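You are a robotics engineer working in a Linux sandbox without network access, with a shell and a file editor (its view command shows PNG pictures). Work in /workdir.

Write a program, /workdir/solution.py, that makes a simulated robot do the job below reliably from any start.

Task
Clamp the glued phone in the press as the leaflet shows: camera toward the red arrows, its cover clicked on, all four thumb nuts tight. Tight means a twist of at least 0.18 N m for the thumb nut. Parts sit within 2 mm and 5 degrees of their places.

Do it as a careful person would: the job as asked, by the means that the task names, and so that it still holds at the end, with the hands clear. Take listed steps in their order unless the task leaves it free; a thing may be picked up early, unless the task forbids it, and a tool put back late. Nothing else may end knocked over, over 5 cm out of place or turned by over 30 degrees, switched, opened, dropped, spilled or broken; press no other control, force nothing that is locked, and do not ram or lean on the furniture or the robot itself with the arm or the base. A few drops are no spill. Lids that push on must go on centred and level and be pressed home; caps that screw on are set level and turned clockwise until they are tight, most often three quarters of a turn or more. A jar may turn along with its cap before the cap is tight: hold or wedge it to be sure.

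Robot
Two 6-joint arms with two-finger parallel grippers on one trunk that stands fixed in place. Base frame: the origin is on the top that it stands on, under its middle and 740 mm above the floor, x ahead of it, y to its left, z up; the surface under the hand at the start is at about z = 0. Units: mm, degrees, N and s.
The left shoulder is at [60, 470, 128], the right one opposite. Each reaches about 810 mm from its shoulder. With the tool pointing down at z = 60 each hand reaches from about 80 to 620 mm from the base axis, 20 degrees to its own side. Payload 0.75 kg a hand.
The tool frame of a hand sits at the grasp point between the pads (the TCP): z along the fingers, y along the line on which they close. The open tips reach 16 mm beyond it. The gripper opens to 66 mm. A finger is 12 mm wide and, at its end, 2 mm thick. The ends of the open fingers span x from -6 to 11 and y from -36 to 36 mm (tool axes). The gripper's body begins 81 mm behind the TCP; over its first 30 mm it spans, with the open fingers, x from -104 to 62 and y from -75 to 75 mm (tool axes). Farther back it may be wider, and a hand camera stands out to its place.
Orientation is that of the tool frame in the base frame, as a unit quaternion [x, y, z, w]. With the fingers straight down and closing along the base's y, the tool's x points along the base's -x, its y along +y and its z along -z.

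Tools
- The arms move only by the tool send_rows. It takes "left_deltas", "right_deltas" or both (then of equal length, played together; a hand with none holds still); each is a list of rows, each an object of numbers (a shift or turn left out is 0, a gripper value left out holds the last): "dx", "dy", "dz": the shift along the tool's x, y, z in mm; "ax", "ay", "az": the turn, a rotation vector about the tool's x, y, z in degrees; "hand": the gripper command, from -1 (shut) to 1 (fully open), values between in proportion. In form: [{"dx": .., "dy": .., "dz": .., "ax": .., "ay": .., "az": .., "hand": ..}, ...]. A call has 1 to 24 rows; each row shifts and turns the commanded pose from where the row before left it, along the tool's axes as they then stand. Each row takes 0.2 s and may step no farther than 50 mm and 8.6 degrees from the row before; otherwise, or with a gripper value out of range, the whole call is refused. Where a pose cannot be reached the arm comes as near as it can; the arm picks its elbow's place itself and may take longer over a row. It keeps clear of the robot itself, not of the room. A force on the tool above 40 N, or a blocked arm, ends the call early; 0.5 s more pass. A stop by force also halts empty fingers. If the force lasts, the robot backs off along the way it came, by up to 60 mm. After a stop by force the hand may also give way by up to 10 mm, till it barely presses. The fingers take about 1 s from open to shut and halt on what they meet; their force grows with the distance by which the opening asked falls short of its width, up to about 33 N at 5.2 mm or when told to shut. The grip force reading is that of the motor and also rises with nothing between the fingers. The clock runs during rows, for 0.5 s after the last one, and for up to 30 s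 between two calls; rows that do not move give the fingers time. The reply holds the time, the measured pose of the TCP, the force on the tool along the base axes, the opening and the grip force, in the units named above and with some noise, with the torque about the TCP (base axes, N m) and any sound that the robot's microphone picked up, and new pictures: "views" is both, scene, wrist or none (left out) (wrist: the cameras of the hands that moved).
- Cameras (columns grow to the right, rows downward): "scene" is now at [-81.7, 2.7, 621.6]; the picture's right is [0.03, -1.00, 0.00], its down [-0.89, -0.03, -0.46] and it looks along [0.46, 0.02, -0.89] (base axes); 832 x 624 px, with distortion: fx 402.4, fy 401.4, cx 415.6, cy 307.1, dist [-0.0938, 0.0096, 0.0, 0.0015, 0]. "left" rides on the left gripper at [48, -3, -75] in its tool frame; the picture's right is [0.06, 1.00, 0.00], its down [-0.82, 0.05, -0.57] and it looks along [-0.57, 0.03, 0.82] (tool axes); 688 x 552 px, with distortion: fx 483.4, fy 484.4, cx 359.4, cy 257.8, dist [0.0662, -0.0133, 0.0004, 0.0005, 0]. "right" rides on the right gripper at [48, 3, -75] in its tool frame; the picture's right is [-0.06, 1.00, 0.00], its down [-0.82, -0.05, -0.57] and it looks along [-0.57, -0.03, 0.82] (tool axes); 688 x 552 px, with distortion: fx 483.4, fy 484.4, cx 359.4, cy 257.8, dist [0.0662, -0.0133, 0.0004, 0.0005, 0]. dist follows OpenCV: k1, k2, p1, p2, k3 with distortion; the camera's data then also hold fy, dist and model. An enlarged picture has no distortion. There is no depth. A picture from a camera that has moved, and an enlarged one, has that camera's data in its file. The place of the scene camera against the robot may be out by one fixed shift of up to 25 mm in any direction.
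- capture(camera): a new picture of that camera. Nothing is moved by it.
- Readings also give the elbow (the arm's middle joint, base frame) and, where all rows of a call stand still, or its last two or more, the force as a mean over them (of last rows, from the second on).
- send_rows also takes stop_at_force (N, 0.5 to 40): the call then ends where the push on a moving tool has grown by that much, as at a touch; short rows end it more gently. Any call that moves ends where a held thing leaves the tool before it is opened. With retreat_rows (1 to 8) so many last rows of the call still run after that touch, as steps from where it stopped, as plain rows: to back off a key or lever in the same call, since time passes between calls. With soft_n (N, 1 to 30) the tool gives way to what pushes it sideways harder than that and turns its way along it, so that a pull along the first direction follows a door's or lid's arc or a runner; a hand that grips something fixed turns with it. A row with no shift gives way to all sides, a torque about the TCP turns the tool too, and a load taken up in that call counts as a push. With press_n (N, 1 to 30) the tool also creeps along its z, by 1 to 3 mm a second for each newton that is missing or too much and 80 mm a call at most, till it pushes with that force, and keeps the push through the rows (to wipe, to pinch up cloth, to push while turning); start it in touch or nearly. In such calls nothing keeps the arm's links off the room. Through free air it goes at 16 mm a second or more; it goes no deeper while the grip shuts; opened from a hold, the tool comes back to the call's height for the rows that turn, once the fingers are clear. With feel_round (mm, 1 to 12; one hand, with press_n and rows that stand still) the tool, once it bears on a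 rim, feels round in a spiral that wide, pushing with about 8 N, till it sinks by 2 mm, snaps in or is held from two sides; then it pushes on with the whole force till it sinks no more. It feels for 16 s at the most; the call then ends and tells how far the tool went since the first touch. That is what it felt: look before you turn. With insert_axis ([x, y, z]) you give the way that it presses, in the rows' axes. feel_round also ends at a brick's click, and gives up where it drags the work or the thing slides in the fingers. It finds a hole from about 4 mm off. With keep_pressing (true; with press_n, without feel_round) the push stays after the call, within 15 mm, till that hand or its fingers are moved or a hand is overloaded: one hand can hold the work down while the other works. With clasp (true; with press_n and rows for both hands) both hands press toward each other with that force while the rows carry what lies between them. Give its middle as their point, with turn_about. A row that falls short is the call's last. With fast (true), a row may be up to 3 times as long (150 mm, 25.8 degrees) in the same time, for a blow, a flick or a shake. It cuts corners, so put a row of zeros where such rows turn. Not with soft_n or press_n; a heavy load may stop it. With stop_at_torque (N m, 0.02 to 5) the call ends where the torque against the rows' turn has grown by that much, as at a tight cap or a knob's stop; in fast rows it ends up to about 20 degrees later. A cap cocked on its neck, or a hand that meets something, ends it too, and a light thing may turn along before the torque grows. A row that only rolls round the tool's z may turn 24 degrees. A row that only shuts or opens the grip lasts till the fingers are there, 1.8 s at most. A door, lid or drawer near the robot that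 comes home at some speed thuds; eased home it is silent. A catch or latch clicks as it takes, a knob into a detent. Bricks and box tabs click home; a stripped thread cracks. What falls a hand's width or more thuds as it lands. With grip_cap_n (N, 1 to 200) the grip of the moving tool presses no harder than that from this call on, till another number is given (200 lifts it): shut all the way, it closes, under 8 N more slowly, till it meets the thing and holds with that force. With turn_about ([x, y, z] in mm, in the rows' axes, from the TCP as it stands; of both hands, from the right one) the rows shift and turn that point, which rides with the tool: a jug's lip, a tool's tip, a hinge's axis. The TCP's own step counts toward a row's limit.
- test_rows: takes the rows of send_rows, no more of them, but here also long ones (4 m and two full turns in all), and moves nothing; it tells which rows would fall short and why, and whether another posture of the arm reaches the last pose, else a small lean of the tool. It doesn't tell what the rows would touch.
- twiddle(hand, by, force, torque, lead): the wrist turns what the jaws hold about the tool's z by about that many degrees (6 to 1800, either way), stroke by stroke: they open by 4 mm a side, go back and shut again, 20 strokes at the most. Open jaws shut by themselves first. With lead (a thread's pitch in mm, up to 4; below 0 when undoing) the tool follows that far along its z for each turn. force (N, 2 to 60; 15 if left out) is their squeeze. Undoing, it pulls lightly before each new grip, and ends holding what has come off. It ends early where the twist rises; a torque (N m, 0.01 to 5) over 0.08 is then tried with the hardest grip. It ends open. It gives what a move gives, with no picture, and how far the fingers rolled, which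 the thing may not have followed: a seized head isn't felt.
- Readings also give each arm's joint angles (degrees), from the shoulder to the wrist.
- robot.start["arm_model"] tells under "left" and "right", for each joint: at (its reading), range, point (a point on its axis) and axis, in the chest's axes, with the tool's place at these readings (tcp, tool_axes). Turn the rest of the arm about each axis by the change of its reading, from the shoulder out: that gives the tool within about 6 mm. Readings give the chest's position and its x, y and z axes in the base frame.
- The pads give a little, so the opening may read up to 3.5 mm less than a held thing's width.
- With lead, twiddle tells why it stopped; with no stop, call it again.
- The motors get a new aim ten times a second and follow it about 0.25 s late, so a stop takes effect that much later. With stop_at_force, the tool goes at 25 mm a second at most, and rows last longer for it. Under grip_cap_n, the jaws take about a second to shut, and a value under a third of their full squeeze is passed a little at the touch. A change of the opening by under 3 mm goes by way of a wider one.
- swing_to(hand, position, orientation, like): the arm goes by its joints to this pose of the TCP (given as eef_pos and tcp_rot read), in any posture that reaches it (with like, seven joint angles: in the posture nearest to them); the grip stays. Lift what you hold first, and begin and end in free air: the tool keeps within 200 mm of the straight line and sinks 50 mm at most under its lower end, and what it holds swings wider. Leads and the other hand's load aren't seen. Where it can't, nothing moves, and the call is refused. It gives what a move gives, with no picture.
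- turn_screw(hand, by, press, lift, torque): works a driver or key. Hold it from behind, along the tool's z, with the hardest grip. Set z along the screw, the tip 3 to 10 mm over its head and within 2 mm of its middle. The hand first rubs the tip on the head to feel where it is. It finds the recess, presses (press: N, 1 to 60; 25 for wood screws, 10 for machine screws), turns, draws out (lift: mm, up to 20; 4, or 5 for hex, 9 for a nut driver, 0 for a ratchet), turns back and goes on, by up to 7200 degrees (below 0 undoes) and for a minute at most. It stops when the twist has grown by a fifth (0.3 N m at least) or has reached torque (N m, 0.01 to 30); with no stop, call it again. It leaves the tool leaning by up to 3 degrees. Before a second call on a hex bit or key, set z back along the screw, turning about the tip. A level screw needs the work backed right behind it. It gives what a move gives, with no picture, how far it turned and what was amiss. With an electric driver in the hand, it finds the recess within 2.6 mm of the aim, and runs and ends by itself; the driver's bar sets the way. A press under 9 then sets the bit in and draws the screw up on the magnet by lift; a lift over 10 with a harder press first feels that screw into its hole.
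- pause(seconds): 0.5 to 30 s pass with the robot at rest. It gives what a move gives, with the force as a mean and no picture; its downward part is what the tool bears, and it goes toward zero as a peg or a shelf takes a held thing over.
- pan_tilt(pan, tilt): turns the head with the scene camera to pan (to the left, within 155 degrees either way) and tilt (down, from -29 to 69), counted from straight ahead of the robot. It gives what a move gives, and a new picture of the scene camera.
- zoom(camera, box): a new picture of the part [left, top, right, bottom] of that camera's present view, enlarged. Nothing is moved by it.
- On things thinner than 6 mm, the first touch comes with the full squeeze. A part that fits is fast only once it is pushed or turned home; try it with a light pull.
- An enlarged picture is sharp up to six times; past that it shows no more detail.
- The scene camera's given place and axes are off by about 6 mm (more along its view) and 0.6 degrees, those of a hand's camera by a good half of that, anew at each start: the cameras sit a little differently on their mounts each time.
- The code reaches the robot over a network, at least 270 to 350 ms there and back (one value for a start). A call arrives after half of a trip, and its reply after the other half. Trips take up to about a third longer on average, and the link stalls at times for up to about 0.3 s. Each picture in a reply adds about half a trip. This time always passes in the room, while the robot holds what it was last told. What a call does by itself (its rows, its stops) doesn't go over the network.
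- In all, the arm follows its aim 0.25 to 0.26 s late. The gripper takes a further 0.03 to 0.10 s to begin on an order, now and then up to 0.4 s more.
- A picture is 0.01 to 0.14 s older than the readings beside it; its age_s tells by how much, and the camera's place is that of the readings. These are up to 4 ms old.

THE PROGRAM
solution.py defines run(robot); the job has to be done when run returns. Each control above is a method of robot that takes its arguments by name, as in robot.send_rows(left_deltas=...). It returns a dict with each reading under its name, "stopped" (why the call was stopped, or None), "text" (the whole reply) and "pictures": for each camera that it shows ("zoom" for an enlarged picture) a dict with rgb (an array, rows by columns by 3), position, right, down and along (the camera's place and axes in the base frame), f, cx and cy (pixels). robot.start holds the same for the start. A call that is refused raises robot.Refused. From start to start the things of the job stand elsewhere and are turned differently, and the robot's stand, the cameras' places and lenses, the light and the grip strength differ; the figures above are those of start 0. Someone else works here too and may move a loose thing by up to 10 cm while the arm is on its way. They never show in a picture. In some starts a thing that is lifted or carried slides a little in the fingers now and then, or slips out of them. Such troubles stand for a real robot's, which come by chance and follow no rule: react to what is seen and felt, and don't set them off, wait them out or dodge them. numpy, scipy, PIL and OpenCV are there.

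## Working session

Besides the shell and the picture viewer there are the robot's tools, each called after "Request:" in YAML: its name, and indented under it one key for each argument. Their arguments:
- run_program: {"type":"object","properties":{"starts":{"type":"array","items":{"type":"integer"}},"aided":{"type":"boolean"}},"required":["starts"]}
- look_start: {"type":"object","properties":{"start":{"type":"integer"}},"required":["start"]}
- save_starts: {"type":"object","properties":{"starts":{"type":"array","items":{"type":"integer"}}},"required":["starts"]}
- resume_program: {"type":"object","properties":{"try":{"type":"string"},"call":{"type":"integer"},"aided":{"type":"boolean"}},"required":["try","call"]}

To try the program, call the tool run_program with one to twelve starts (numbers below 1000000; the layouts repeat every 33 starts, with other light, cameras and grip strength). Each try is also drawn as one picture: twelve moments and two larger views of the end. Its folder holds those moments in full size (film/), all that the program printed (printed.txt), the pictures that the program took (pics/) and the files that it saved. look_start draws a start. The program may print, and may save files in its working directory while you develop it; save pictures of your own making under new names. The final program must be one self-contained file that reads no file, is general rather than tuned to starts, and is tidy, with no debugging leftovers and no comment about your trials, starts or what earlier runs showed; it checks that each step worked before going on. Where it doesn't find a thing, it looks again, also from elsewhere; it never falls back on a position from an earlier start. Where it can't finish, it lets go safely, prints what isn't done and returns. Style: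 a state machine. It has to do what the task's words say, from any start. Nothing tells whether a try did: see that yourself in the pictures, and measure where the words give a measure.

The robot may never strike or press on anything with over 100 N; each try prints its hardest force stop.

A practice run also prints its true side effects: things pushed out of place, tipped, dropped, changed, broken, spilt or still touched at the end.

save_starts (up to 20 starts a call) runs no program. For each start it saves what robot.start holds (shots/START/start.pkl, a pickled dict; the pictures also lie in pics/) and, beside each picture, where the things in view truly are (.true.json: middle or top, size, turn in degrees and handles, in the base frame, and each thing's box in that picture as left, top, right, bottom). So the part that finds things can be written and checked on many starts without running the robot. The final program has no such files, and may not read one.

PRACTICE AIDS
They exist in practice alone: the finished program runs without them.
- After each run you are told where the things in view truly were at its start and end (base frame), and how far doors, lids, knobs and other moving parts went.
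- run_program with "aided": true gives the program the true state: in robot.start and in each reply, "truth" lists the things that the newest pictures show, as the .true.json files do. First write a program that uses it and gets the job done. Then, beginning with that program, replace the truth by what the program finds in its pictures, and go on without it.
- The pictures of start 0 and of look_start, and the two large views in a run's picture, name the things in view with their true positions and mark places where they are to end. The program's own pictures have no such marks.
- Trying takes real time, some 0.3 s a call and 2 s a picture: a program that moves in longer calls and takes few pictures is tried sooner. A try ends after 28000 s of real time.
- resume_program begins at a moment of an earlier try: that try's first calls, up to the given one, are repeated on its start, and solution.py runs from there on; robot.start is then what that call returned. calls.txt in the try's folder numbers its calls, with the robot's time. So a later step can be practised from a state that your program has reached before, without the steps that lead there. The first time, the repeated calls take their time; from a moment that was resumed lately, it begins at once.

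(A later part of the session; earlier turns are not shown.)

```bash
cd /workdir && cat dev/src/70_job.py | head -520
```

```text
# ---------------------------------------------------------------------------
# The job
# ---------------------------------------------------------------------------

HOVER = 15.0
PATIENCE = 45
AIMING_OFFSETS = [(0, 0), (0, 0), (0, 1.3), (0, -1.3), (1.3, 0), (-1.3, 0)]
SEARCH_POINTS = [(60, 230), (-170, 230), (-170, 0), (60, 0), (60, -230), (-170, -230)]
FIRM_GRIP, LIGHT_GRIP = 200, 14
STROKE = -160.0, 130.0
PITCH = 1.0
# Twists as the wrist reads them, with up to 0.14 of its own friction: of a nut that has come down,
# of one that is tight enough, and the one aimed at.
SNUG, TIGHT, FIRM_TWIST = 0.15, 0.35, 0.42


def parking(arm):
    return shift(330, arm.sign * 310, 290) @ DOWN


class Job:
    """A state machine: each state is a method that does one step and returns the next state."""

    def __init__(self, robot):
        self.rig = Rig(robot)
        self.bench = None
        self.steps = leaflet_steps()
        self.cover_seat, self.pad_seat = self.steps[2][0], self.steps[3][0]
        self.clicked, self.nuts, self.tight, self.proven = False, cycle(self.steps[-1]), set(), set()
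        self.move = self.held = None
        self.setbacks = self.corrections = 0

    def run(self, state):
        """Go from state to state, and give up when too many of them have brought no progress."""
        least, stalled = np.inf, 0
        while state is not None:
            if len(self.left_to_do()) < least:
                least, stalled, self.setbacks = len(self.left_to_do()), 0, 0
            stalled += 1
            try:
                state = self.give_up() if stalled == PATIENCE else state()
            except Setback as setback:
                print(f"Setback in {state.__name__}: {setback}.")
                self.setbacks += 1
                state = self.recover

    def left_to_do(self):
        seated = {} if self.bench is None else self.bench.seated
        left = [f"{seat.kind.name} not in place" for step in self.steps for seat in step if seat not in seated]
        left += ["cover not clicked on"] * (not self.clicked) + ["nut not tight"] * (len(STUDS) - len(self.tight))
        return left + ["nut not checked"] * (len(self.tight) - len(self.proven))

    def open_seats(self):
        """The empty seats of the first step that is not complete, from left to right."""
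        for step in self.steps:
            seats = [seat for seat in step if seat not in self.bench.seated]
            if seats:
                return sorted(seats, key=lambda seat: -carry(self.bench.press, seat.pose[:3, 3])[1].round(-1))
        return []

    def choose(self, overview):
        """Plan the move of a part that this overview shows to the next open seat; tells whether there is one."""
        bench, seats = self.bench, self.open_seats()
        kind = seats[0].kind
        found = bench.candidates(kind, overview)
        found[:len(seats)] = sorted(found[:len(seats)], key=lambda pose: -pose[1, 3])
        for rough in found + [bench.press @ seats[0].pose] * (not kind.round):
            pose = bench.examine(kind, rough, overview)
            if pose is not None and not (kind is NUT and bench.on_stud(pose)):
                self.move = plan(bench, pose, seats[0])
                if self.move is not None:
                    return True
        return False

    # -- Moving about ---------------------------------------------------------

    def travel(self, arm, goal, **options):
        """Up, across and down to the goal, round the robot's post if need be."""
        if arm.adrift:
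            arm.go(raised(arm.tool), pace=20)
            arm.take_bearings()
        ends = raised(arm.tool), raised(goal)
        line = np.linspace(ends[0][:2, 3], ends[1][:2, 3], 12)
        goals = [ends[0]] if ends[0][2, 3] > arm.tool[2, 3] + 5 else []
        nearness = np.linalg.norm(line, axis=1)
        if nearness.min() < 170 and 0 < nearness.argmin() < 11:
            goals.append(shift(220, line[nearness.argmin(), 1], TRAVEL_HEIGHT + 20) @ DOWN)
        goals += [ends[1]] if ends[1][2, 3] > goal[2, 3] + 5 else []
        arm.go(*goals, goal, **options)

    def park(self, but=None):
        for arm in self.rig.arms:
            if arm is not but and (arm.adrift or np.linalg.norm(difference(parking(arm), arm.tool)[:3]) > 30):
                self.travel(arm, parking(arm))

    # -- Working with a part --------------------------------------------------

    def grips(self):
        """Whether the fingers stand as far apart as the part is wide."""
        return -6 < self.move.arm.opening - self.move.kind.width < 1.5

    def take_hold(self):
        """Look at the part from close by, and close the fingers on it."""
        move = self.move
        arm, kind = move.arm, move.kind
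        self.park(but=arm)
        self.travel(arm, move.source @ move.grasp @ shift(z=-LOOK_BACK), opening=open_width(kind))
        free = 5 if tilt(move.source) else 0.5
        blockers = [arm.fingers] + self.bench.blockers(move.source)
        spread = [4, 4, 2 if kind.round else 5, free, free, 3]
        pose, share = best_fit(arm.look(), kind.shape, move.source, spread, blockers, 8)
        if share < (0.55 if kind.round else 0.75):
            raise Setback(f"the {kind.name} is no longer where it was seen")
        pick = pose @ move.grasp
        over = pick @ shift(z=-(kind.height - kind.grip + 5))
        arm.go(over, pace=20)
        arm.settle(over, TIP, 1.2, 3, 4, 4)
        if tilt(pick) > 20:
            arm.go(pick, pace=6, learn=False)
        for _ in range(3):
            miss = arm.miss(pick, TIP)
            if miss[2] < -0.9 or np.hypot(*miss[:2]) > 1.2:
                arm.edge(pick, TIP, learn=False)
        arm.set_opening(0, grip_cap_n=FIRM_GRIP)
        if not self.grips():
            self.bench.failures.append(move.source @ move.grasp)
            raise Setback(f"the fingers did not close on the {kind.name}")
        self.held = inverse(arm.tool) @ pose
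        self.held[1, 3] = 0

    def let_go(self):
        arm = self.move.arm
        self.held = None
        arm.set_opening(max(open_width(self.move.kind), arm.opening))
        arm.go(arm.tool @ shift(z=-20), pace=10, learn=False)

    def put_down(self):
        """Put the held part on the move's target, and let go."""
        arm, target = self.move.arm, self.move.target
        self.travel(arm, self.holding_at(target, HOVER + 5)[0])
        self.look_in_hand(arm.look())
        arm.go(self.holding_at(target, 4)[0], pace=10)
        arm.go(self.holding_at(target, -1)[0], pace=4, learn=False)
        self.let_go()

    def free_hand(self):
        """Put back what is still held, unless the press holds it too, or back away with open fingers."""
        move = self.move
        if self.held is not None and self.grips() and not move.captive:
            if move.seat is not None:
                move.target, move.seat = way_back(self.bench, move), None
            self.put_down()
        elif move is not None and move.arm.tool[2, 3] < TRAVEL_HEIGHT + 60:
            self.let_go()
        self.held = None

    def look_in_hand(self, view):
        """Measure how the part lies in the fingers, also if it has slid; tells whether it was made out."""
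        arm, kind = self.move.arm, self.move.kind
        pose, view.pose = view.pose, arm.mount
        fingers = [(fingers_shape(arm.opening), np.eye(4))]
        turns = [0.2] * 3 if kind is NUT else [1, 2, 1.5]
        held, share = best_fit(view, kind.shape, self.held, [3, 0.7, 2, *turns], fingers)
        for pitch in (0, 12, -12) if share < 0.8 else ():
            slid, its_share = best_fit(view, kind.shape, self.held @ turn(y=pitch), [8, 0.7, 6, 1, 8, 2], fingers, 12)
            if its_share > share + 0.12:
                held, share = slid, its_share
        view.pose = pose
        if share < (0.5 if kind.round else 0.7) or not self.grips():
            return False
        self.held = held
        return True

    def sight_press(self, view, blockers):
        """The press's pose as a hand's camera sees it."""
        spread = [0.7, 0.7, 0.5, 0.05, 0.05, 0.1]
        press, share = fit(view, PRESS, self.bench.press, spread, blockers + self.bench.contents(), slack=2)
        if share < 0.5:
            raise Setback("the hand's camera does not make out the press")
        return press

    def sight_seat(self):
        """The held part's pose when seated, from a picture that shows both it and the press."""
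        arm, kind = self.move.arm, self.move.kind
        view = arm.look()
        if not self.look_in_hand(view):
            raise Setback(f"the {kind.name} is not in the fingers as it should be")
        press = self.sight_press(view, [arm.fingers, (kind.shape, arm.tool @ self.held)])
        target = press @ inverse(self.bench.press) @ self.move.target
        return shift(*target[:3, 3]) @ turn(z=heading(arm.tool @ self.held)) if kind.round else target

    def look_closely(self):
        """Bring the hand's camera over the move's seat; returns the pose of the part that sits there."""
        move = self.move
        arm, seat = move.arm, move.seat
        self.travel(arm, move.target @ move.grasp @ shift(z=-LOOK_BACK - seat.entry), opening=open_width(move.kind))
        overview = Overview(arm)
        press = self.sight_press(overview.view, [arm.fingers])
        if not self.bench.inspect(seat, overview, overview.view, press, [arm.fingers]):
            raise Setback(f"the {move.kind.name} does not sit in its place")
        return press @ self.bench.seated[seat]

    def holding_at(self, target, height):
        """The tool's pose that holds the part so high over the target, and the part's underside in the tool's frame."""
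        return shift(z=height) @ target @ inverse(self.held), carry(self.held, [0, 0, -self.move.kind.top])

    def aim(self):
        """Bring the held part to just above its seat; returns its pose when seated."""
        arm, kind, entry = self.move.arm, self.move.kind, self.move.seat.entry
        for _ in range(5):
            target = self.sight_seat()
            miss = difference(shift(z=entry + HOVER) @ target, arm.tool @ self.held)
            if np.hypot(*miss[:2]) < 3.2 and np.abs(miss[3:]).max() < 1.5:
                return target
            arm.go(self.holding_at(target, entry + HOVER)[0], pace=10)
        self.bench.failures.append(self.move.target @ self.move.grasp)
        raise Setback(f"the {kind.name} does not come to rest over its place")

    def lower(self, target, height):
        """Lower the held part to this height over its seat, with a wiggle where it catches; tells if it got there."""
        arm = self.move.arm
        goal, bottom = self.holding_at(target, height - 1)
        for wiggle in (0, 0, 1.2, 2.2):
            arm.edge(goal, bottom, wiggle=wiggle, learn=False)
            if arm.miss(goal, bottom)[2] > -2:
                return True
        return False

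    def sits(self):
        """Whether the hand's camera shows the held part down in its seat."""
        arm, kind, seat = self.move.arm, self.move.kind, self.move.seat
        target = self.sight_seat()
        errors = carry(arm.tool @ self.held, kind.corners) - carry(target, kind.corners)
        proud = errors[:, 2].mean() if kind.round else errors[:, 2].max()
        return np.hypot(*errors.mean(0)[:2]) < seat.play and proud < seat.rest + seat.proud

    def straddle(self, nut):
        """Wind the open hand back and centre it on the nut, the tips just below the nut but clear of the bar."""
        arm, axis = self.move.arm, TIP * UP
        arm.roll_to(STROKE[0], open_width(NUT))
        goal = shift(*nut - (NUT.top + 2.5) * UP) @ turn(z=heading(arm.tool @ DOWN)) @ DOWN @ shift(*-axis)
        if not -8 < arm.miss(goal, axis)[2] < 2.5:
            arm.go(shift(z=5) @ goal, pace=15)
        arm.settle(goal, axis, 1.2, 10, 2.5, 6)
        if np.abs(arm.miss(goal, axis)[:3]).max() > 4:
            raise Setback("the hand does not come to rest at the nut")

    def draw_up(self):
        """Turn the nut on by small steps with a firm grip, as long as that holds; tells whether it came tight."""
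        arm = self.move.arm
        arm.set_opening(0, grip_cap_n=FIRM_GRIP)
        start, twists = arm.tool, [0, 0]
        while len(twists) < 22 and arm.rolled < -STROKE[0] and twists[-1] < FIRM_TWIST:
            twist = arm.roll_to(arm.rolled + 2.5)
            if np.hypot(*arm.miss(start, TIP * UP)[:2]) > 1.5 or arm.opening < NUT.width - 4.2:
                break
            twists.append(twist)
        return twists[-1] >= FIRM_TWIST or np.convolve(twists, np.ones(3) / 3).max() >= TIGHT

    def screw_down(self, nut):
        """Run the nut at this place down with a light grip and draw it up; returns how far the hand turned it."""
        arm, turned = self.move.arm, 0.0
        bottom = self.move.target[2, 3]
        for stroke in range(12):
            self.straddle(np.r_[nut[:2], max(bottom, nut[2] - PITCH * turned / 360)])
            twist = arm.roll_to(STROKE[1], 0, grip_cap_n=LIGHT_GRIP, stop_at_torque=0.1)
            if not self.grips():
                raise Setback("the fingers lost the nut")
            tight = (twist > SNUG or arm.rolled < STROKE[1] - 3 or stroke > 7) and self.draw_up()
            turned += arm.rolled - STROKE[0]
            if tight:
                return turned
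        raise Setback("the nut does not come tight")

    # -- States ---------------------------------------------------------------

    def calibrate(self):
        """Find the press, and make both arms and the scene camera agree on where it is."""
        rig = self.rig
        self.park()
        rig.aim_head((0, 12, -12)[self.setbacks % 3], 62)
        rough = fit(rig.scene, PRESS, find_press(rig.scene), [10, 10, 10, 1, 1, 5], search=8, slack=6)[0]
        view = rig.look(carry(rough, box(-90, 90, -75, 75, 0, STUD_HEIGHT)))
        seen, share = fit(view, PRESS, rough, [10, 10, 10, 1, 1, 2], slack=3)
        if share < 0.6:
            raise Setback("the press is not to be seen")
        rig.white = rig.white * colour_cast(view, seen)
        calibration = Calibration(rig, shift(*seen[:2, 3], PLATE_TOP) @ turn(z=heading(seen)))
        for arm in rig.arms:
            calibration.calibrate(arm)
            self.park()
        rig.scene.pose = calibration.press @ inverse(seen) @ rig.scene.pose
        self.bench = Bench(rig, calibration.press)
        return self.survey

    def survey(self):
        """Look over the bench with the scene camera, and decide what comes next."""
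        bench = self.bench
        self.park()
        view = bench.look_at_press(self.open_seats())
        if self.move is not None and self.setbacks:
            for seat in self.open_seats():
                bench.inspect(seat, bench.overview, view, bench.press)
        self.move = None
        if self.cover_seat in bench.seated and not self.clicked:
            return self.click
        if self.pad_seat in bench.seated and self.corrections < 4 and bench.strayed(self.pad_seat, view):
            return self.straighten
        if not self.open_seats():
            return self.tighten if len(self.proven) < len(STUDS) else self.finish
        bench.survey()
        return self.fetch if self.setbacks % 3 < 2 and self.choose(bench.overview) else self.search

    def search(self):
        """Look for the next part with the hands' cameras: where it seems to lie, at the press, then all over."""
        bench, kind = self.bench, self.open_seats()[0].kind
        points = [pose[:3, 3] for pose in bench.candidates(kind, bench.overview)[:2] + [bench.press]]
        for point in points + [carry(bench.mat, [x, y, 0]) for x, y in SEARCH_POINTS]:
            arm = self.rig.nearest_arm(point)
            pose = arm.looking_at(point, 0, 0, 0, 200)
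            if pose is not None and pose[0, 3] > 60 and np.hypot(*pose[:2, 3]) > 150 and abs(pose[1, 3]) < 400:
                self.park(but=arm)
                self.travel(arm, pose, opening=FULL_OPENING)
                if self.choose(Overview(arm)):
                    return self.fetch
        raise Setback(f"no {kind.name} that can be taken is to be seen")

    def fetch(self):
        """Take the part and lift it."""
        bench, move = self.bench, self.move
        self.take_hold()
        if move.kind is COVER:
            self.rig.sounds.clear()
        underside = carry(move.source, move.kind.corners * [1, 1, 0] - [0, 0, move.kind.top])
        if move.kind.riser and (underside[:, 2] - bench.ground[cells_of(underside)]).min() > move.kind.riser / 2:
            bench.risers.append(underside)
        move.arm.go(shift(z=15) @ move.arm.tool, pace=10)
        return self.set_down if move.seat is None else self.insert

    def set_down(self):
        """Put the part on a free spot, from where it is taken anew."""
        self.put_down()
        return self.survey

    def insert(self):
        """Lower the part into its seat; where it catches, lift it and try a little to one side."""
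        move = self.move
        arm, kind, seat = move.arm, move.kind, move.seat
        self.travel(arm, self.holding_at(move.target, seat.entry + HOVER)[0])
        for offset in AIMING_OFFSETS:
            target = shift(*np.multiply(offset, kind is not ORANGE_PAD)) @ self.aim()
            arm.settle(*self.holding_at(target, seat.entry + 6), 0.7, 5 if kind.round else 0.35, 3, 5)
            if kind is COVER:
                return self.lay_cover
            move.captive = kind is NUT
            heights = sorted({max(seat.entry - 6, seat.rest), seat.rest}, reverse=True)
            if (all(self.lower(target, height) for height in heights) and kind.round) or self.sits():
                self.let_go()
                return self.check
            move.captive = False
            arm.go(shift(z=10) @ arm.tool, self.holding_at(target, seat.entry + HOVER)[0], pace=10, learn=False)
        self.bench.failures.append(move.target @ move.grasp)
        raise Setback(f"the {kind.name} does not go into its place")

    def lay_cover(self):
        """Bring the fingertips just over the phone's rim, and let the cover down into it."""
        target = self.sight_seat()
        height = 1.2 - carry(inverse(self.held), TIP)[2]
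        self.move.arm.settle(*self.holding_at(target, height), 0.4, 0.25, 2, 12)
        self.let_go()
        return self.check

    def check(self):
        """See that the part that was let go sits in its seat: with the scene camera, or else from close by."""
        bench = self.bench
        self.park()
        view = bench.look_at_press(self.open_seats())
        if not bench.inspect(self.move.seat, bench.overview, view, bench.press):
            self.look_closely()
        bench.undisturbed = None
        return self.survey

    def click(self):
        """Press on the cover with shut fingers, in its middle and then toward its ends, till it snaps home."""
        arm = self.rig.nearest_arm(self.bench.press[:3, 3])
        for along, depth in ((0, 8), (40, 14), (-40, 14), (0, 25)):
            touch = self.bench.press @ shift(along, 0, 14) @ DOWN @ shift(*-TIP)
            self.travel(arm, shift(z=10) @ touch, opening=2)
            arm.edge(shift(z=-depth) @ touch, TIP, learn=False)
            arm.go(shift(z=20) @ touch, pace=10, learn=False)
            if any("snap" in sound or "click" in sound for sound in self.rig.sounds):
                self.clicked = True
                return self.survey
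        del self.bench.seated[self.cover_seat]
        raise Setback("the cover does not click")

    def straighten(self):
        """Slide the orange pad, which nothing holds sideways, back to its place."""
        self.corrections += 1
        move = self.move = move_in_place(self.bench, self.pad_seat)
        self.take_hold()
        target = move.arm.tool @ self.held @ inverse(self.bench.seated[move.seat]) @ move.seat.pose
        move.arm.settle(*self.holding_at(target, 0), 0.4, 0.6, 3, 4)
        self.let_go()
        return self.survey

    def tighten(self):
        """Tighten the nuts crosswise, round after round, till none of the four turns any farther."""
        seat = next(self.nuts)
        self.move = move_in_place(self.bench, seat)
        self.tight.discard(seat)
        self.proven.discard(seat)
        turned = self.screw_down(self.look_closely()[:3, 3])
        self.let_go()
        if turned > 35:
            self.proven.clear()
            if self.look_closely()[2, 3] > self.move.target[2, 3] + 3:
                raise Setback("the nut is stuck above its ring")
        else:
            self.proven.add(seat)
        self.tight.add(seat)
        return self.survey

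    def recover(self):
        """Get the hand free, and begin afresh with what is to be seen."""
        self.free_hand()
        return self.calibrate if self.bench is None else self.survey

    def give_up(self):
        """Let go safely and take the hands away."""
        for step in (self.free_hand, self.free_hand, self.park):
            try:
                step()
            except Setback as setback:
                print(f"Setback while giving up: {setback}.")
        return self.finish

    def finish(self):
        """Say how the job stands."""
        left = self.left_to_do()
        if self.bench is not None and self.pad_seat in self.bench.seated and self.bench.offset(self.pad_seat) > 2:
            left.append("orange pad out of place")
        print(f"Not done: {', '.join(left)}." if left else "Done: the phone is clamped and all four nuts are tight.")


def run(robot):
    job = Job(robot)
    job.run(job.calibrate)
```

```bash
cd /workdir && cat dev/src/00_head.py dev/src/10_geometry.py dev/src/40_arm.py
```

```text
"""Clamp the glued phone in the press, step by step as the leaflet shows.

Units are mm, degrees, N and s; poses are 4 x 4 matrices in the base frame.
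"""
from dataclasses import dataclass
from itertools import cycle, islice, product

import cv2
import numpy as np
from scipy.spatial import ConvexHull
from scipy.spatial.transform import Rotation
# ---------------------------------------------------------------------------
# Geometry
# ---------------------------------------------------------------------------

DOWN = np.diag([-1.0, 1.0, -1.0, 1.0])


def shift(x=0.0, y=0.0, z=0.0):
    pose = np.eye(4)
    pose[:3, 3] = x, y, z
    return pose


def turn(x=0.0, y=0.0, z=0.0):
    """The pose that turns by this rotation vector."""
    pose = np.eye(4)
    pose[:3, :3] = cv2.Rodrigues(np.radians([x, y, z], dtype=float))[0]
    return pose


def framed(axes, origin):
    """The pose with these (nearly orthonormal) axes and this origin."""
    u, _, vt = np.linalg.svd(np.array(axes, float).T)
    pose = shift(*origin)
    pose[:3, :3] = u @ vt
    return pose


def inverse(pose):
    back = np.eye(4)
    back[:3, :3] = pose[:3, :3].T
    back[:3, 3] = -pose[:3, :3].T @ pose[:3, 3]
    return back


def carry(pose, points):
    return np.asarray(points, float) @ pose[:3, :3].T + pose[:3, 3]


def rotation_vector(matrix):
    return Rotation.from_matrix(matrix[:3, :3]).as_rotvec(degrees=True)


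def difference(goal, pose):
    """The shift and the turn, along the base axes, that lead from pose to goal."""
    return np.r_[goal[:3, 3] - pose[:3, 3], rotation_vector(goal[:3, :3] @ pose[:3, :3].T)]


def nudged(pose, step):
    """The pose after a shift and a turn about its own origin, along the base axes."""
    moved = turn(*step[3:]) @ pose
    moved[:3, 3] = pose[:3, 3] + step[:3]
    return moved


def turning(axis, lever):
    """The shift and the turn that one degree about the axis gives at the end of this lever."""
    return np.r_[np.cross(axis, lever) * np.pi / 180, axis]


def heading(pose):
    return np.degrees(np.arctan2(pose[1, 0], pose[0, 0]))


def tilt(pose):
    """How far the pose's z axis is from the vertical, either way up."""
    return np.degrees(np.arccos(min(1.0, abs(pose[2, 2]))))


def wrapped(angle, period=360.0):
    return (angle + period / 2) % period - period / 2


def box(x0, x1, y0, y1, z0, z1):
    return np.array([[x, y, z] for x in (x0, x1) for y in (y0, y1) for z in {z0, z1}], float)


def circle(radius, z, x=0.0, y=0.0, count=32):
    angles = np.arange(count) * 2 * np.pi / count
    return np.c_[x + radius * np.cos(angles), y + radius * np.sin(angles), np.full(count, float(z))]


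def oblong(length, width, radius, z):
    """A level rectangle with rounded corners."""
    arcs = []
    for quarter, (sx, sy) in enumerate(((1, 1), (-1, 1), (-1, -1), (1, -1))):
        angles = np.radians(90 * quarter + np.linspace(0, 90, 6))
        arcs.append(np.c_[sx * (length / 2 - radius) + radius * np.cos(angles),
                          sy * (width / 2 - radius) + radius * np.sin(angles), np.full(6, float(z))])
    return np.vstack(arcs)
# ---------------------------------------------------------------------------
# The arms
# ---------------------------------------------------------------------------

JOINTS = [0, 1, 3, 4, 5, 6]
FULL_OPENING = 66.0
LOWEST_ANGLES = np.array([-165, -60, 38, -80, 20, -168])
HIGHEST_ANGLES = np.array([165, 66, 170, 80, 121, 168])
ELBOW_LIMIT = 485.0
WRIST = np.array([0.0, 0.0, -200.0])
FULL_REACH = 606.0
BEARING = np.array([False, True, True, False, False, False])
LEARNING = np.array([0.4, 0.4, 0.15, 0.15, 0.15, 0.15])


class Setback(Exception):
    """A step did not go as planned."""


class Chain:
    """The kinematics of one arm."""

    def __init__(self, model, chest):
        self.home = np.array(model["at"], float)[JOINTS]
        self.points = np.array(model["point"], float)[JOINTS] + chest
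        axes = np.array(model["axis"], float)[JOINTS]
        self.axes = axes / np.linalg.norm(axes, axis=1, keepdims=True)
        self.tool = framed(model["tool_axes"], np.array(model["tcp"]) + chest)

    def links(self, angles):
        """The tool's pose, and a point and the direction of each joint's axis."""
        pose, points, axes = np.eye(4), [], []
        for point, axis, angle in zip(self.points, self.axes, angles - self.home):
            points.append(carry(pose, point))
            axes.append(pose[:3, :3] @ axis)
            joint = turn(*(axis * angle))
            joint[:3, 3] = point - joint[:3, :3] @ point
            pose = pose @ joint
        return pose @ self.tool, np.array(points), np.array(axes)

    def forward(self, angles):
        return self.links(angles)[0]

    def rates(self, angles, point=(0, 0, 0)):
        """The tool's pose, and how a point of the tool shifts and turns with each joint."""
        pose, points, axes = self.links(angles)
        return pose, np.vstack([np.cross(axes, carry(pose, point) - points).T * np.pi / 180, axes.T])

    def solve(self, goal, angles):
        for _ in range(30):
            pose, rates = self.rates(angles)
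            step = np.linalg.solve(rates, difference(goal, pose))
            size = np.abs(step).max()
            angles = angles + step * min(1, 20 / max(size, 1e-9))
            if size < 0.01:
                return angles
        return None


class Arm:
    """One arm with its hand and camera.

    The joints' readings are out by fixed `offsets`, and each joint stops short of its command
    by a lag that depends on the way it came. Poses given to an arm are true ones.
    """

    def __init__(self, rig, side):
        start = rig.robot.start
        self.rig, self.side = rig, side
        self.sign = 1 if side == "left" else -1
        self.chain = Chain(start["arm_model"][side], np.array(start["chest position"], float).round())
        self.shoulder = self.chain.points[1]
        self.offsets, self.footing = np.zeros(6), np.eye(4)
        self.lag_up = np.array([-0.16, 0.1, -0.1, -0.12, -0.28, -0.2])
        self.lag_down = np.array([0.19, 1.9, 0.8, 0.15, 0.25, 0.15])
        self.read(start)
        self.lose_track()
        self.mount = self.given_mount = inverse(self.reading) @ View.given_pose(start["pictures"][side])
        self.white = np.ones(3)

    def read(self, reply):
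        """Take in a reply; the rough joint readings are sharpened with the reading of the tool's pose."""
        self.reading = shift(*reply[self.side + "_eef_pos"])
        self.reading[:3, :3] = Rotation.from_quat(reply[self.side + "_tcp_rot"]).as_matrix()
        self.opening = reply[self.side + "_gripper_width"]
        angles = np.array(reply[self.side + "_joint angles"], float)[JOINTS]
        pose, rates = self.chain.rates(angles)
        weights = np.array([10, 10, 10, 20, 20, 20.0])
        matrix = np.vstack([rates * weights[:, None], np.eye(6) * 28])
        misses = np.r_[difference(self.reading, pose) * weights, np.zeros(6)]
        self.angles = angles + np.linalg.lstsq(matrix, misses, rcond=None)[0]

    def lose_track(self):
        """After a stop the command is not known; it is then near where the arm stands."""
        self.command, self.aims, self.adrift = self.reading, self.angles, True

    def tool_at(self, angles):
        return self.footing @ self.chain.forward(angles + self.offsets)

    @property
    def tool(self):
        return self.tool_at(self.angles)

    @property
    def fingers(self):
        return fingers_shape(self.opening), self.tool

    def angles_for(self, goal, near=None):
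        """The readings at which the tool is truly at the goal; None if there are none."""
        if near is None:
            wrist = carry(goal, WRIST) - self.shoulder
            if np.linalg.norm(wrist) > FULL_REACH - 3:
                return None
            bearing = np.degrees(np.arctan2(wrist[1], wrist[0]))
            half = np.degrees(np.arccos(np.linalg.norm(wrist) / FULL_REACH))
            rise = np.degrees(np.arctan2(wrist[2], np.hypot(*wrist[:2])))
            near = np.array([-self.sign * bearing, 79 - rise - half, 11 + 2 * half, 0, 90 + rise - half, 0])
            near[5] = -self.sign * heading(inverse(self.chain.forward(near)) @ goal)
        angles = self.chain.solve(inverse(self.footing) @ goal, near + self.offsets)
        return None if angles is None else wrapped(angles - self.offsets)

    def workable(self, angles):
        """Whether this posture keeps clear of the joints' ends, of a stretched arm and of the side wall."""
        if angles is None or not ((angles > LOWEST_ANGLES) & (angles < HIGHEST_ANGLES)).all():
            return False
        elbow = self.chain.links(angles)[1][2]
        return angles[2] + self.offsets[2] > LOWEST_ANGLES[2] and self.sign * elbow[1] < ELBOW_LIMIT

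    def within_reach(self, goal):
        """The goal, drawn toward the shoulder if it is too far from it."""
        wrist = carry(goal, WRIST) - self.shoulder
        return shift(*wrist[:2] * min(0.0, (FULL_REACH - 8) / np.linalg.norm(wrist) - 1)) @ goal

    def way(self, goals, pace):
        """Joint readings along straight lines through the goals."""
        steps = [self.angles]
        for goal in map(self.within_reach, goals):
            first, last = steps[-1], self.angles_for(goal)
            if last is None:
                raise Setback("a pose is out of reach")
            origin = self.tool_at(first)[:3, 3]
            line = goal[:3, 3] - origin
            spin = np.linalg.norm(difference(goal, self.tool_at(first))[3:])
            count = int(max(np.linalg.norm(line) / pace, spin / 6.2, np.abs(last - first).max() / 8)) + 1
            for share in np.interp(np.arange(1, count + 2) / (count + 1), [0, 0.1, 0.75, 1], [0, 0.07, 0.88, 1]):
                between = first + (last - first) * share
                pose = self.tool_at(between)
                pose[:3, 3] = origin + line * share
                angles = self.angles_for(pose, between)
                steps.append(between if angles is None or np.abs(angles - between).max() > 45 else angles)
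        return steps[1:]

    def rows_to(self, command):
        step = inverse(self.command) @ command
        spin = rotation_vector(step)
        count = int(max(np.linalg.norm(step[:3, 3]) / 48, np.linalg.norm(spin) / 8.4)) + 1
        self.command = command
        return [dict(zip(("dx", "dy", "dz", "ax", "ay", "az"),
                         map(float, (*(step[:3, 3] @ turn(*(spin * i / count))[:3, :3] / count), *(spin / count)))))
                for i in range(count)]

    def send(self, rows, **options):
        for first in range(0, len(rows), 24):
            reply = self.rig.call("send_rows", **{self.side + "_deltas": rows[first:first + 24]}, **options)
            stop = reply["stopped"] or ("out of reach" in reply["text"] and "a row was out of reach")
            if stop:
                self.lose_track()
                if "stop_at_torque" in options and "torque" in stop:
                    break
                raise Setback(f"the {self.side} arm stopped: {stop}")
        return reply

    def lag_scale(self, angles):
        """The shoulder's friction grows with the arm's reach."""
        reach = np.linalg.norm((self.chain.forward(angles)[:3, 3] - self.shoulder)[:2])
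        return np.array([1, (reach + 110) / 420, 1, 1, 1, 1])

    def drive(self, steps, opening=None, learn=True, **options):
        """Take the joints through these readings, with commands that make up for their lags.

        A joint that is to stand still is commanded to the middle of its dead band,
        but those that bear the arm's weight keep their commands.
        """
        rows, expected = [], self.angles
        for angles in steps:
            sense = np.sign(angles - expected) * (np.abs(angles - expected) > 0.02)
            expected, scale = np.where(sense, angles, expected), self.lag_scale(angles)
            up, down = self.lag_up, self.lag_down * scale
            aims = expected - (up + down + sense * (up - down)) / 2
            self.aims = np.where(BEARING & (sense == 0), self.aims, aims)
            rows += self.rows_to(self.chain.forward(self.aims))
        if opening is not None:
            rows[0]["hand"] = self.hand_value(opening)
        reply = self.send(rows + [{"dx": 0.0}], **options)
        if learn and not self.adrift:
            miss = LEARNING * np.clip(self.angles - expected, -0.8, 0.8)
            self.lag_up = self.lag_up + miss * (sense > 0)
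            self.lag_down = np.maximum(self.lag_down + miss * (sense < 0) / scale, self.lag_up + 0.1)
        return reply

    def go(self, *goals, pace=40, **options):
        self.drive(self.way(goals, pace), **options)

    def miss(self, goal, point):
        """How far a point of the tool, and the tool's heading, are from the goal's."""
        return np.r_[carry(goal, point) - carry(self.tool, point), difference(goal, self.tool)[5]]

    def edge(self, goal, point, down=True, wiggle=0.0, **options):
        """Edge a point of the tool to the goal's: sideways with the wrist alone, then down if told to.

        With a wiggle, the point also goes round in a circle of that radius.
        """
        miss = self.miss(goal, point)
        rates = self.chain.rates(self.angles + self.offsets, point)[1]

        def sideways(x, y, spin=0.0):
            return np.r_[0, 0, 0, np.linalg.solve(rates[[0, 1, 5], 3:], [x, y, spin])]

        first = self.angles + sideways(*miss[[0, 1, 3]])
        last = first
        if down and miss[2] < 0:
            last = self.angles_for(shift(z=miss[2]) @ self.tool_at(first), first)
            if last is None:
                raise Setback("a pose is out of reach")
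            last[0] = first[0]
        count = int(-miss[2] / 4) + 2 if last is not first else 1
        steps = [first + (last - first) * (1 - (1 - share) ** 1.5) for share in np.arange(1, count + 1) / count]
        if wiggle:
            steps += [last + sideways(x, y) for x, y, _ in np.tile(circle(wiggle, 0, count=6), (2, 1))] + [last]
        return self.drive(steps, **options)

    def settle(self, goal, point, within, spin, band, tries):
        """Bring a point of the tool straight over or under the goal's, within a band of heights.

        Where the wrist sticks, it is asked for more each time.
        """
        more = before = np.zeros(2)
        for _ in range(tries):
            miss = self.miss(goal, point)
            aside = np.hypot(*miss[:2])
            if aside < within and abs(miss[3]) < spin and abs(miss[2]) < band:
                return
            stuck = miss[:2] @ before > 0.6 * before @ before
            more, before = (more + 0.4 * miss[:2]) * stuck, miss[:2]
            if aside > 3 or miss[2] > band:
                self.go(shift(z=band / 2) @ goal, pace=10)
            else:
                self.edge(shift(*more, band / 2) @ goal, point, down=miss[2] < -band)

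    @property
    def rolled(self):
        """How far clockwise the hand is told to stand."""
        return -self.sign * self.aims[5]

    def roll_to(self, angle, opening=None, **options):
        """Set the fingers, if told to, and turn the hand about its axis; returns the twist against it at the end."""
        by = float(angle - self.rolled)
        count = int(abs(by) / 23.9) + 1
        self.aims, self.command = np.r_[self.aims[:5], -self.sign * angle], self.command @ turn(z=by)
        rows = [] if opening is None else [{"hand": self.hand_value(opening)}]
        return self.send(rows + [{"az": by / count}] * count + [{"az": 0.0}], **options)[self.side + "_moment"][2]

    def take_bearings(self):
        """Give an absolute command for where the arm stands, from which the rows count anew."""
        self.aims = self.angles - (self.lag_up + self.lag_down * self.lag_scale(self.angles)) / 2
        self.command, self.adrift = self.chain.forward(self.aims), False
        reply = self.rig.call("swing_to", hand=self.side, position=self.command[:3, 3].tolist(),
                              orientation=Rotation.from_matrix(self.command[:3, :3]).as_quat().tolist(),
                              like=np.insert(self.aims, 2, 0).tolist())
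        if reply["stopped"]:
            self.lose_track()

    @staticmethod
    def hand_value(opening):
        return float(np.clip(2 * opening / FULL_OPENING - 1, -1, 1))

    def set_opening(self, opening, **options):
        self.send([{"hand": self.hand_value(opening)}], **options)

    def look(self, points=None):
        """A picture of the hand's camera; enlarged on these points, if there are any."""
        if points is None:
            picture = self.rig.robot.capture(camera=self.side)["pictures"][self.side]
        else:
            frame = View(self.rig.robot.start["pictures"][self.side], self.tool @ self.mount).box_round(points)
            picture = self.rig.robot.zoom(camera=self.side, box=frame)["pictures"]["zoom"]
        return View(picture, self.tool @ self.mount, self.white)

    def looking_at(self, point, yaw, outward, sideways, height):
        """A workable pose from which the hand's camera, so high up, sees the point; None if there is none."""
        toward = point - self.shoulder
        for more in (0, 6, 12, 18):
            attitude = turn(z=np.degrees(np.arctan2(toward[1], toward[0]))) @ turn(x=sideways, y=-outward - more)
            attitude = attitude @ turn(z=yaw) @ DOWN
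            eye, sight = carry(attitude, self.mount[:3, 3]), carry(attitude, [-0.42, 0, 0.91])
            pose = shift(*(point - sight * (point[2] - height - eye[2]) / sight[2] - eye)) @ attitude
            if self.workable(self.angles_for(pose)):
                return pose
        return None


class Rig:
    """The robot: two arms and the scene camera."""

    def __init__(self, robot):
        self.robot = robot
        self.arms = [Arm(self, side) for side in ("left", "right")]
        self.scene, self.white = None, np.ones(3)
        self.sounds = []

    def call(self, name, **arguments):
        try:
            reply = getattr(self.robot, name)(**arguments)
        except self.robot.Refused as refusal:
            raise Setback(f"{name} was refused: {refusal}") from refusal
        for arm in self.arms:
            arm.read(reply)
        self.sounds.append(str(reply.get("heard", "")))
        return reply

    def aim_head(self, pan, tilt_down):
        picture = self.call("pan_tilt", pan=pan, tilt=tilt_down)["pictures"]["scene"]
        self.scene = View(picture, View.given_pose(picture))

    def look(self, points=None):
        """A picture of the scene camera; enlarged on these points, if there are any."""
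        if points is None:
            picture = self.robot.capture(camera="scene")["pictures"]["scene"]
        else:
            picture = self.robot.zoom(camera="scene", box=self.scene.box_round(points))["pictures"]["zoom"]
        return View(picture, self.scene.pose, self.white)

    def nearest_arm(self, point):
        return min(self.arms, key=lambda arm: np.linalg.norm(arm.shoulder - point))
```

```bash
cd /workdir && cat dev/src/30_models.py dev/src/60_plan.py
```

```text
# ---------------------------------------------------------------------------
# The things of the job, and the hand
# ---------------------------------------------------------------------------

UP = np.array([0.0, 0.0, 1.0])
MAT_TOP = 6.0
PLATE_TOP = 16.0
STUDS = [(-35.0, 48.0), (35.0, -48.0), (35.0, 48.0), (-35.0, -48.0)]
STUD_HEIGHT = 51.0
GUIDE_HEIGHT = 11.0


def press_shape():
    """The press, from the middle of its plate's top; its red arrows point along x."""
    def block(x0, x1, y0, y1):
        top = GUIDE_HEIGHT
        return np.vstack([box(x0, x1, y0, y1, 0, top - 2), box(x0 + 2, x1 - 2, y0 + 2, y1 - 2, top, top)])

    shape = [Body(box(-79, 79, -65.1, 65.1, -10, 0), BRIGHT, above=-0.01)]
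    for side in (1, -1):
        shape.append(Body([[77, 50 * side, 0], [60, 59 * side, 0], [60, 41 * side, 0]], RED, UP))
        shape.append(Body(block(62.5, 68.5, -16, 16) * [side, 1, 1], RED if side > 0 else DARK))
        shape += [Body(block(45, 55, 30, 36) * [end, side, 1], DARK) for end in (1, -1)]
    for x, y in STUDS:
        shape.append(Body(np.vstack([circle(3, 0, x, y, 16), circle(3, STUD_HEIGHT - 1.5, x, y, 16),
                                     circle(1.9, STUD_HEIGHT, x, y, 16)])))
    return shape


PRESS = press_shape()

# The mat, from the middle of its top, and the pegs that stand on it.
MAT = [Body(oblong(292, 599.2, 12, 0), np.array([0.5, -1.5, 1.0]), UP)]
PEGS = [circle(2.5, height, x, -108 - 52 * place) for x, height in ((-109, 9), (-57, 5)) for place in range(4)]
LEAFLET_LEAN = 27.0


class Kind:
    """A kind of part. Its frame lies in its middle, with x along its length or z along its hole.

    `colour` gives its hue, how far that may be out, and its least and greatest saturation.
    `marks` are outlines on its top; `token` is a spot whose brightness tells its two ends apart.
    It may lie on a `riser` of that height. The fingertips hold it `grip` above its underside,
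    and so far `off_centre` that the hand's camera sees its marks.
    """

    def __init__(self, name, size, colour, corner=None, marks=(), token=None, roughness=0.2, riser=0, grip=1.5,
                 off_centre=0):
        self.name, self.colour, self.token, self.riser = name, colour, token, riser
        self.grip, self.off_centre = grip, off_centre
        self.round, self.pale = corner is None, colour[1] == 180
        self.length, self.width, self.height = size
        self.top, self.drop = self.height / 2, max(0, 1 - grip)
        face = circle(self.width / 2, self.top) if self.round else oblong(self.length, self.width, corner, self.top)
        self.corners = np.vstack([face, face * [1, 1, -1]])
        self.shape = [Body(self.corners, roughness=roughness), Body(face, facing=UP, roughness=roughness)]
        self.shape += [Body(points + [0, 0, self.top], tint, UP) for points, tint in marks]


PALE = (0, 180, 0, 0.27)
GREEN_PAD = Kind("green pad", (124, 59, 6), (139, 9, 0.55, 1), 7.2, riser=8)
PHONE = Kind("phone", (124, 59, 8), (0, 180, 0, 0.45), 7.8, token=((43, -8.5, 3), 1), riser=8,
             marks=[(oblong(116.9, 51.9, 4.5, -1.1), DARK), (box(34, 52, -21, 4, -1, -1), BRIGHT)])
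COVER = Kind("cover", (120, 55, 1), PALE, 6.2, [(circle(4.6, 0, 53, 16), DARK)], token=((53, 16, 0.5), -1), riser=8,
             grip=-3.5)
ORANGE_PAD = Kind("orange pad", (98, 54, 10), (21, 8, 0.65, 1), 5.1)
BAR = Kind("bar", (119.8, 22, 9.8), (214, 14, 0.38, 1), 0.5, [(circle(3.7, 0, x), None) for x in (48, -48)],
           grip=5.5, off_centre=20)
SLEEVE = Kind("sleeve", (14, 14, 24.8), PALE, marks=[(circle(3.5, 0), None)], grip=12)
RING = Kind("ring", (18.9, 18.9, 7.9), (1, 12, 0.4, 1), marks=[(circle(3.5, 0), None)])
NUT = Kind("nut", (25, 25, 13.6), (45, 17, 0.3, 0.92), marks=[(circle(3.4, 0), None)], roughness=0.7, grip=3)


class Seat:
    """Where a part belongs, in the press's frame.

    The part is still free of the press `entry` above its seat, and is let go `rest` above it.
    It counts as in if it is then within `play` sideways and no corner is more than `proud` too high.
    """

    def __init__(self, kind, x, y, floor, clear, yaw=0, rest=0, play=2.0, proud=1.8):
        self.kind, self.pose = kind, shift(x, y, floor + kind.top) @ turn(z=yaw)
        self.entry, self.rest, self.play, self.proud = clear - floor, rest, play, proud


def leaflet_steps():
    """The seats in the leaflet's order, step by step."""
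    return [[Seat(GREEN_PAD, 0, 0, 0, GUIDE_HEIGHT)],
            [Seat(PHONE, 0, 0, 6, GUIDE_HEIGHT)],
            [Seat(COVER, 0, 0, 14, 14)],
            [Seat(ORANGE_PAD, 0, 0, 14, 14, play=1.2)],
            [Seat(SLEEVE, x, y, 0, STUD_HEIGHT) for x, y in STUDS],
            [Seat(BAR, x, 0, 25, STUD_HEIGHT, yaw=90, rest=3, play=3, proud=3) for x in (35, -35)],
            [Seat(RING, x, y, 35, STUD_HEIGHT) for x, y in STUDS],
            [Seat(NUT, x, y, 43, STUD_HEIGHT, rest=5.5, play=1.5, proud=5) for x, y in STUDS]]


# Sections through a finger in the tool's frame: z, x from and to, y from and to (counted from its pad).
FINGER = [(16, -1.75, 8.24, -0.14, 1.45), (-10, -10.9, 13.5, 1.0, 12.8), (-60, -30, 26, 2.0, 34)]
TIP = np.array([3.0, 0.0, 16.0])


def fingers_shape(opening):
    shape = []
    for side in (1, -1):
        rings = [box(x0, x1, y0 + opening / 2, y1 + opening / 2, z, z) * [1, side, 1] for z, x0, x1, y0, y1 in FINGER]
        shape += [Body(np.vstack(pair), DARK) for pair in zip(rings, rings[1:])]
    return shape


def finger_points(opening):
    """Points on the skin of both fingers."""
    sections = np.array(FINGER)[::-1]
    points = []
    for z in (16, 12, 7, 0, -10, -22, -35, -48):
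        x0, x1, y0, y1 = (np.interp(z, sections[:, 0], column) for column in sections[:, 1:].T)
        points += [(x, side * (y + opening / 2), z) for x, y, side in product(np.linspace(x0, x1, 4), (y0, y1), (1, -1))]
    return np.array(points)


def hand_points():
    """Points on the skin of the gripper's rail, of its two camera housings and of the wrist."""
    blocks = [(-36, 32, -75, 75, -115, -81), (-104, -36, -24, 24, -125, -81), (32, 62, -15, 15, -100, -68),
              (-36, 36, -36, 36, -235, -115)]
    return np.array([(x, y, z) for x0, x1, y0, y1, z0, z1 in blocks for x in np.linspace(x0, x1, 5)
                     for y in np.linspace(y0, y1, 5) for z in np.linspace(z0, z1, 3)])


HAND = hand_points()
# ---------------------------------------------------------------------------
# Planning: which arm takes a part, how, and where it puts it
# ---------------------------------------------------------------------------

TRAVEL_HEIGHT = 125.0
LOOK_BACK = 45.0
BETWEEN_ARMS = np.array([170.0, 0.0])
# How far into the ground the fingertips are sent to pinch up the cover where it lies flat.
PINCH = 4.0
LEANS = (0, 12, -12, 24, -24, 35, -35, 45, -45)


def raised(pose):
    return shift(z=max(0.0, TRAVEL_HEIGHT - pose[2, 3])) @ pose


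def open_width(kind):
    return min(kind.width + 11, FULL_OPENING)


def grasp_of(kind, yaw, lean):
    """The tool's pose in a part's frame. With a lean of 90 it holds a round part that lies on its side."""
    height = kind.grip - kind.top + 5 * abs(np.sin(np.radians(lean))) * (kind is not SLEEVE)
    height, deeper = (0, 4.5) if abs(lean) == 90 else (height, 0)
    return turn(z=yaw) @ shift(-kind.off_centre, 0, height) @ turn(y=lean) @ DOWN @ shift(*(deeper * UP - TIP))


def grasp_yaws(kind):
    return range(0, 360, 15 if kind.round else 180)


def seating_leans(kind):
    """How the hand may lean while it puts a part into the press."""
    return [lean for lean in LEANS if abs(lean) <= (35 if kind is BAR else 12)]


def roll_of(arm, tool):
    """How far the hand is turned from the way in which its arm points."""
    toward = tool[:2, 3] - arm.shoulder[:2]
    return abs(wrapped(heading(tool @ DOWN) - np.degrees(np.arctan2(toward[1], toward[0]))))


@dataclass
class Move:
    """An arm takes a part from `source` to `target`, which is a seat's pose or a free spot.

    The grasp has this yaw and lean on the part. A `captive` part is held by the press and must not be lifted.
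    """

    arm: Arm
    kind: Kind
    source: np.ndarray
    target: np.ndarray
    grasp: np.ndarray
    yaw: float
    lean: float = 0.0
    cost: float = 0.0
    seat: Seat = None
    captive: bool = False


class Room:
    """How much room the hand has round a part at one pose, where it lies or where it is to go."""

    def __init__(self, bench, kind, pose, lying_there):
        self.bench, self.kind, self.pose, self.lying_there = bench, kind, pose, lying_there
        heights = bench.obstacles(carry(pose, kind.corners) if lying_there else None).astype(np.float32)
        self.firm = widened(np.maximum(bench.fixed, bench.tall), 2)
        self.near, self.wide = widened(heights, 2), widened(heights, 8)
        self.fingers = finger_points(open_width(kind))
        self.known = {}

    def rate(self, arm, yaw, lean):
        """The cost of a grasp, its yaw, and the grasp as deep as there is room for; None if there is too little."""
        bench, kind = self.bench, self.kind
        grasp = grasp_of(kind, yaw, lean)
        tool = shift(z=0 if self.lying_there else kind.drop) @ self.pose @ grasp
        if tool[2, 2] > -0.64:
            return None
        fingers, hand = carry(tool, self.fingers), carry(tool, HAND)
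        sunk = (self.firm[cells_of(fingers)] - fingers[:, 2]).max()
        short = max(0.0, sunk + 0.5 - PINCH * (kind is COVER and self.lying_there))
        if short > 0.6 * (kind.height - kind.grip) or (hand[:, 2] - self.wide[cells_of(hand)]).min() < 4:
            return None
        stretch = np.linalg.norm(carry(raised(tool), WRIST) - arm.shoulder)
        cost = short + 0.004 * roll_of(arm, tool) + 0.02 * tilt(tool) + 0.02 * max(0.0, stretch - 540)
        cost += 3 * sum((np.abs(difference(tool, failed)) < [6] * 3 + [20] * 3).all() for failed in bench.failures)
        for heights, weight in ((self.near, 0.3), (self.wide, 0.04)):
            cost += weight * max(0.0, (heights[cells_of(fingers)] - fingers[:, 2] - short).max())
        if not self.lying_there:
            cost += 0.015 * np.clip(carry(inverse(tool), bench.press[:3, 3])[0] + 30, 0, 90)
        return cost, yaw, grasp @ shift(z=-short)

    def reachable(self, arm, grasp):
        tool = self.pose @ grasp
        above = raised(tool @ shift(z=-LOOK_BACK * self.lying_there))
        return all(arm.workable(arm.angles_for(pose)) for pose in (above, raised(tool), tool))

    def stances(self, arm, lean):
        """The best workable grasp with this lean as (cost, yaw, grasp); both of them if the part's ends differ."""
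        if (arm, lean) not in self.known:
            rated = sorted(filter(None, (self.rate(arm, yaw, lean) for yaw in grasp_yaws(self.kind))))
            workable = (stance for stance in rated if self.reachable(arm, stance[2]))
            self.known[arm, lean] = list(islice(workable, 2 if self.kind.token else 1))
        return self.known[arm, lean]


def best_move(arms, start, end, leans):
    """The cheapest way to take a part from one room to another in one go; None if there is none."""
    best, kind = None, start.kind
    for lean, arm in product(leans, arms):
        if best is not None and best.cost < 0.1 * abs(lean):
            break
        for cost, yaw, grasp in start.stances(arm, lean):
            for more, end_yaw, _ in end.stances(arm, lean):
                total = cost + more + 0.06 * abs(lean)
                if (yaw == end_yaw or not kind.token) and (best is None or total < best.cost):
                    best = Move(arm, kind, start.pose, end.pose @ turn(z=end_yaw - yaw), grasp, yaw, lean, total)
    return best


def free_spots(bench, kind, near):
    """Poses at which a part can be put down on clear, level ground, the nearest first."""
    heights = bench.obstacles()
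    taken = (heights > bench.ground) | (bench.ground > MAT_TOP) | ~bench.plain
    steps = cv2.morphologyEx(bench.ground, cv2.MORPH_GRADIENT, np.ones((3, 3))) > 0
    room, level = (cv2.distanceTransform((~mask).astype(np.uint8), cv2.DIST_L2, 5) * CELL for mask in (taken, steps))
    spots = []
    for yaw in [0] if kind.round else range(0, 180, 30):
        spine = carry(turn(z=yaw), np.linspace(-1, 1, 7)[:, None] * [(kind.length - kind.width) / 2, 0, 0])[:, :2]
        middles = MAP_POINTS[::5, ::5].reshape(-1, 2)
        cells = cells_of(middles[:, None] + spine)
        spare = np.minimum(room[cells].min(1) - 16, level[cells].min(1) - 8) - kind.width / 2
        costs = np.linalg.norm(middles - near, axis=1) - 4 * np.minimum(spare, 12)
        spots += [(cost, yaw, middle) for cost, middle in zip(costs[spare > 0], middles[spare > 0])]
    given = []
    for _, yaw, middle in sorted(spots, key=lambda spot: spot[0]):
        if all(yaw != other_yaw or np.linalg.norm(middle - other) > 30 for other_yaw, other in given):
            given.append((yaw, middle))
            yield shift(*middle, bench.ground[cells_of(middle)] + kind.top) @ turn(z=yaw)


def plan(bench, pose, seat):
    """The next move that brings the part at this pose to the seat, or to a spot from which it can get there."""
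    kind, arms = seat.kind, bench.rig.arms
    on_side = kind.round and tilt(pose) > 60
    start = Room(bench, kind, pose, True)
    end = Room(bench, kind, bench.press @ seat.pose, False)
    if not kind.round or tilt(pose) < 5:
        move = best_move(arms, start, end, seating_leans(kind))
        if move is not None and (move.cost < 7 or not kind.round):
            move.seat = seat
            return move
    starts = [start, Room(bench, kind, pose @ turn(x=180), True)] if on_side else [start]
    spots = list(islice(free_spots(bench, kind, BETWEEN_ARMS), 12))
    for spot in spots:
        moves = list(filter(None, (best_move(arms, way, Room(bench, kind, spot, False), LEANS) for way in starts)))
        if moves and best_move(arms, Room(bench, kind, spot, True), end, seating_leans(kind)) is not None:
            return min(moves, key=lambda move: move.cost)
    return turn_on_side(bench, start, spots) if on_side else None


def turn_on_side(bench, start, spots):
    """A move that lays a round part, still on its side, where a leaning hand can take it to stand it up."""
    kind, arms = start.kind, bench.rig.arms
    for spot, bearing in product(spots, (90, 45, 135, 0)):
        laid = shift(z=kind.width / 2 - kind.top) @ spot @ turn(z=bearing) @ turn(y=90)
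        there = Room(bench, kind, laid, True)
        if any(stance[0] < 5 for arm, lean in product(arms, (45, -45)) for stance in there.stances(arm, lean)):
            move = best_move(arms, start, Room(bench, kind, laid, False), (90, -90))
            if move is not None:
                return move
    return None


def way_back(bench, move):
    """Where the held part can be put down again: where it lay, or a free spot if that was on the press."""
    if np.linalg.norm((move.source - bench.press)[:2, 3]) < 110:
        for spot in islice(free_spots(bench, move.kind, move.source[:2, 3]), 12):
            for _, yaw, _ in Room(bench, move.kind, spot, False).stances(move.arm, move.lean):
                return spot @ turn(z=yaw - move.yaw)
    return move.source


def move_in_place(bench, seat):
    """A move by which the nearest arm takes hold of a seated part."""
    kind, source, target = seat.kind, bench.press @ bench.seated[seat], bench.press @ seat.pose
    arm = bench.rig.nearest_arm(target[:3, 3])
    yaw = min(grasp_yaws(kind), key=lambda yaw: roll_of(arm, target @ grasp_of(kind, yaw, 0)))
    return Move(arm, kind, source, target, grasp_of(kind, yaw, 0), yaw, seat=seat, captive=True)
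```

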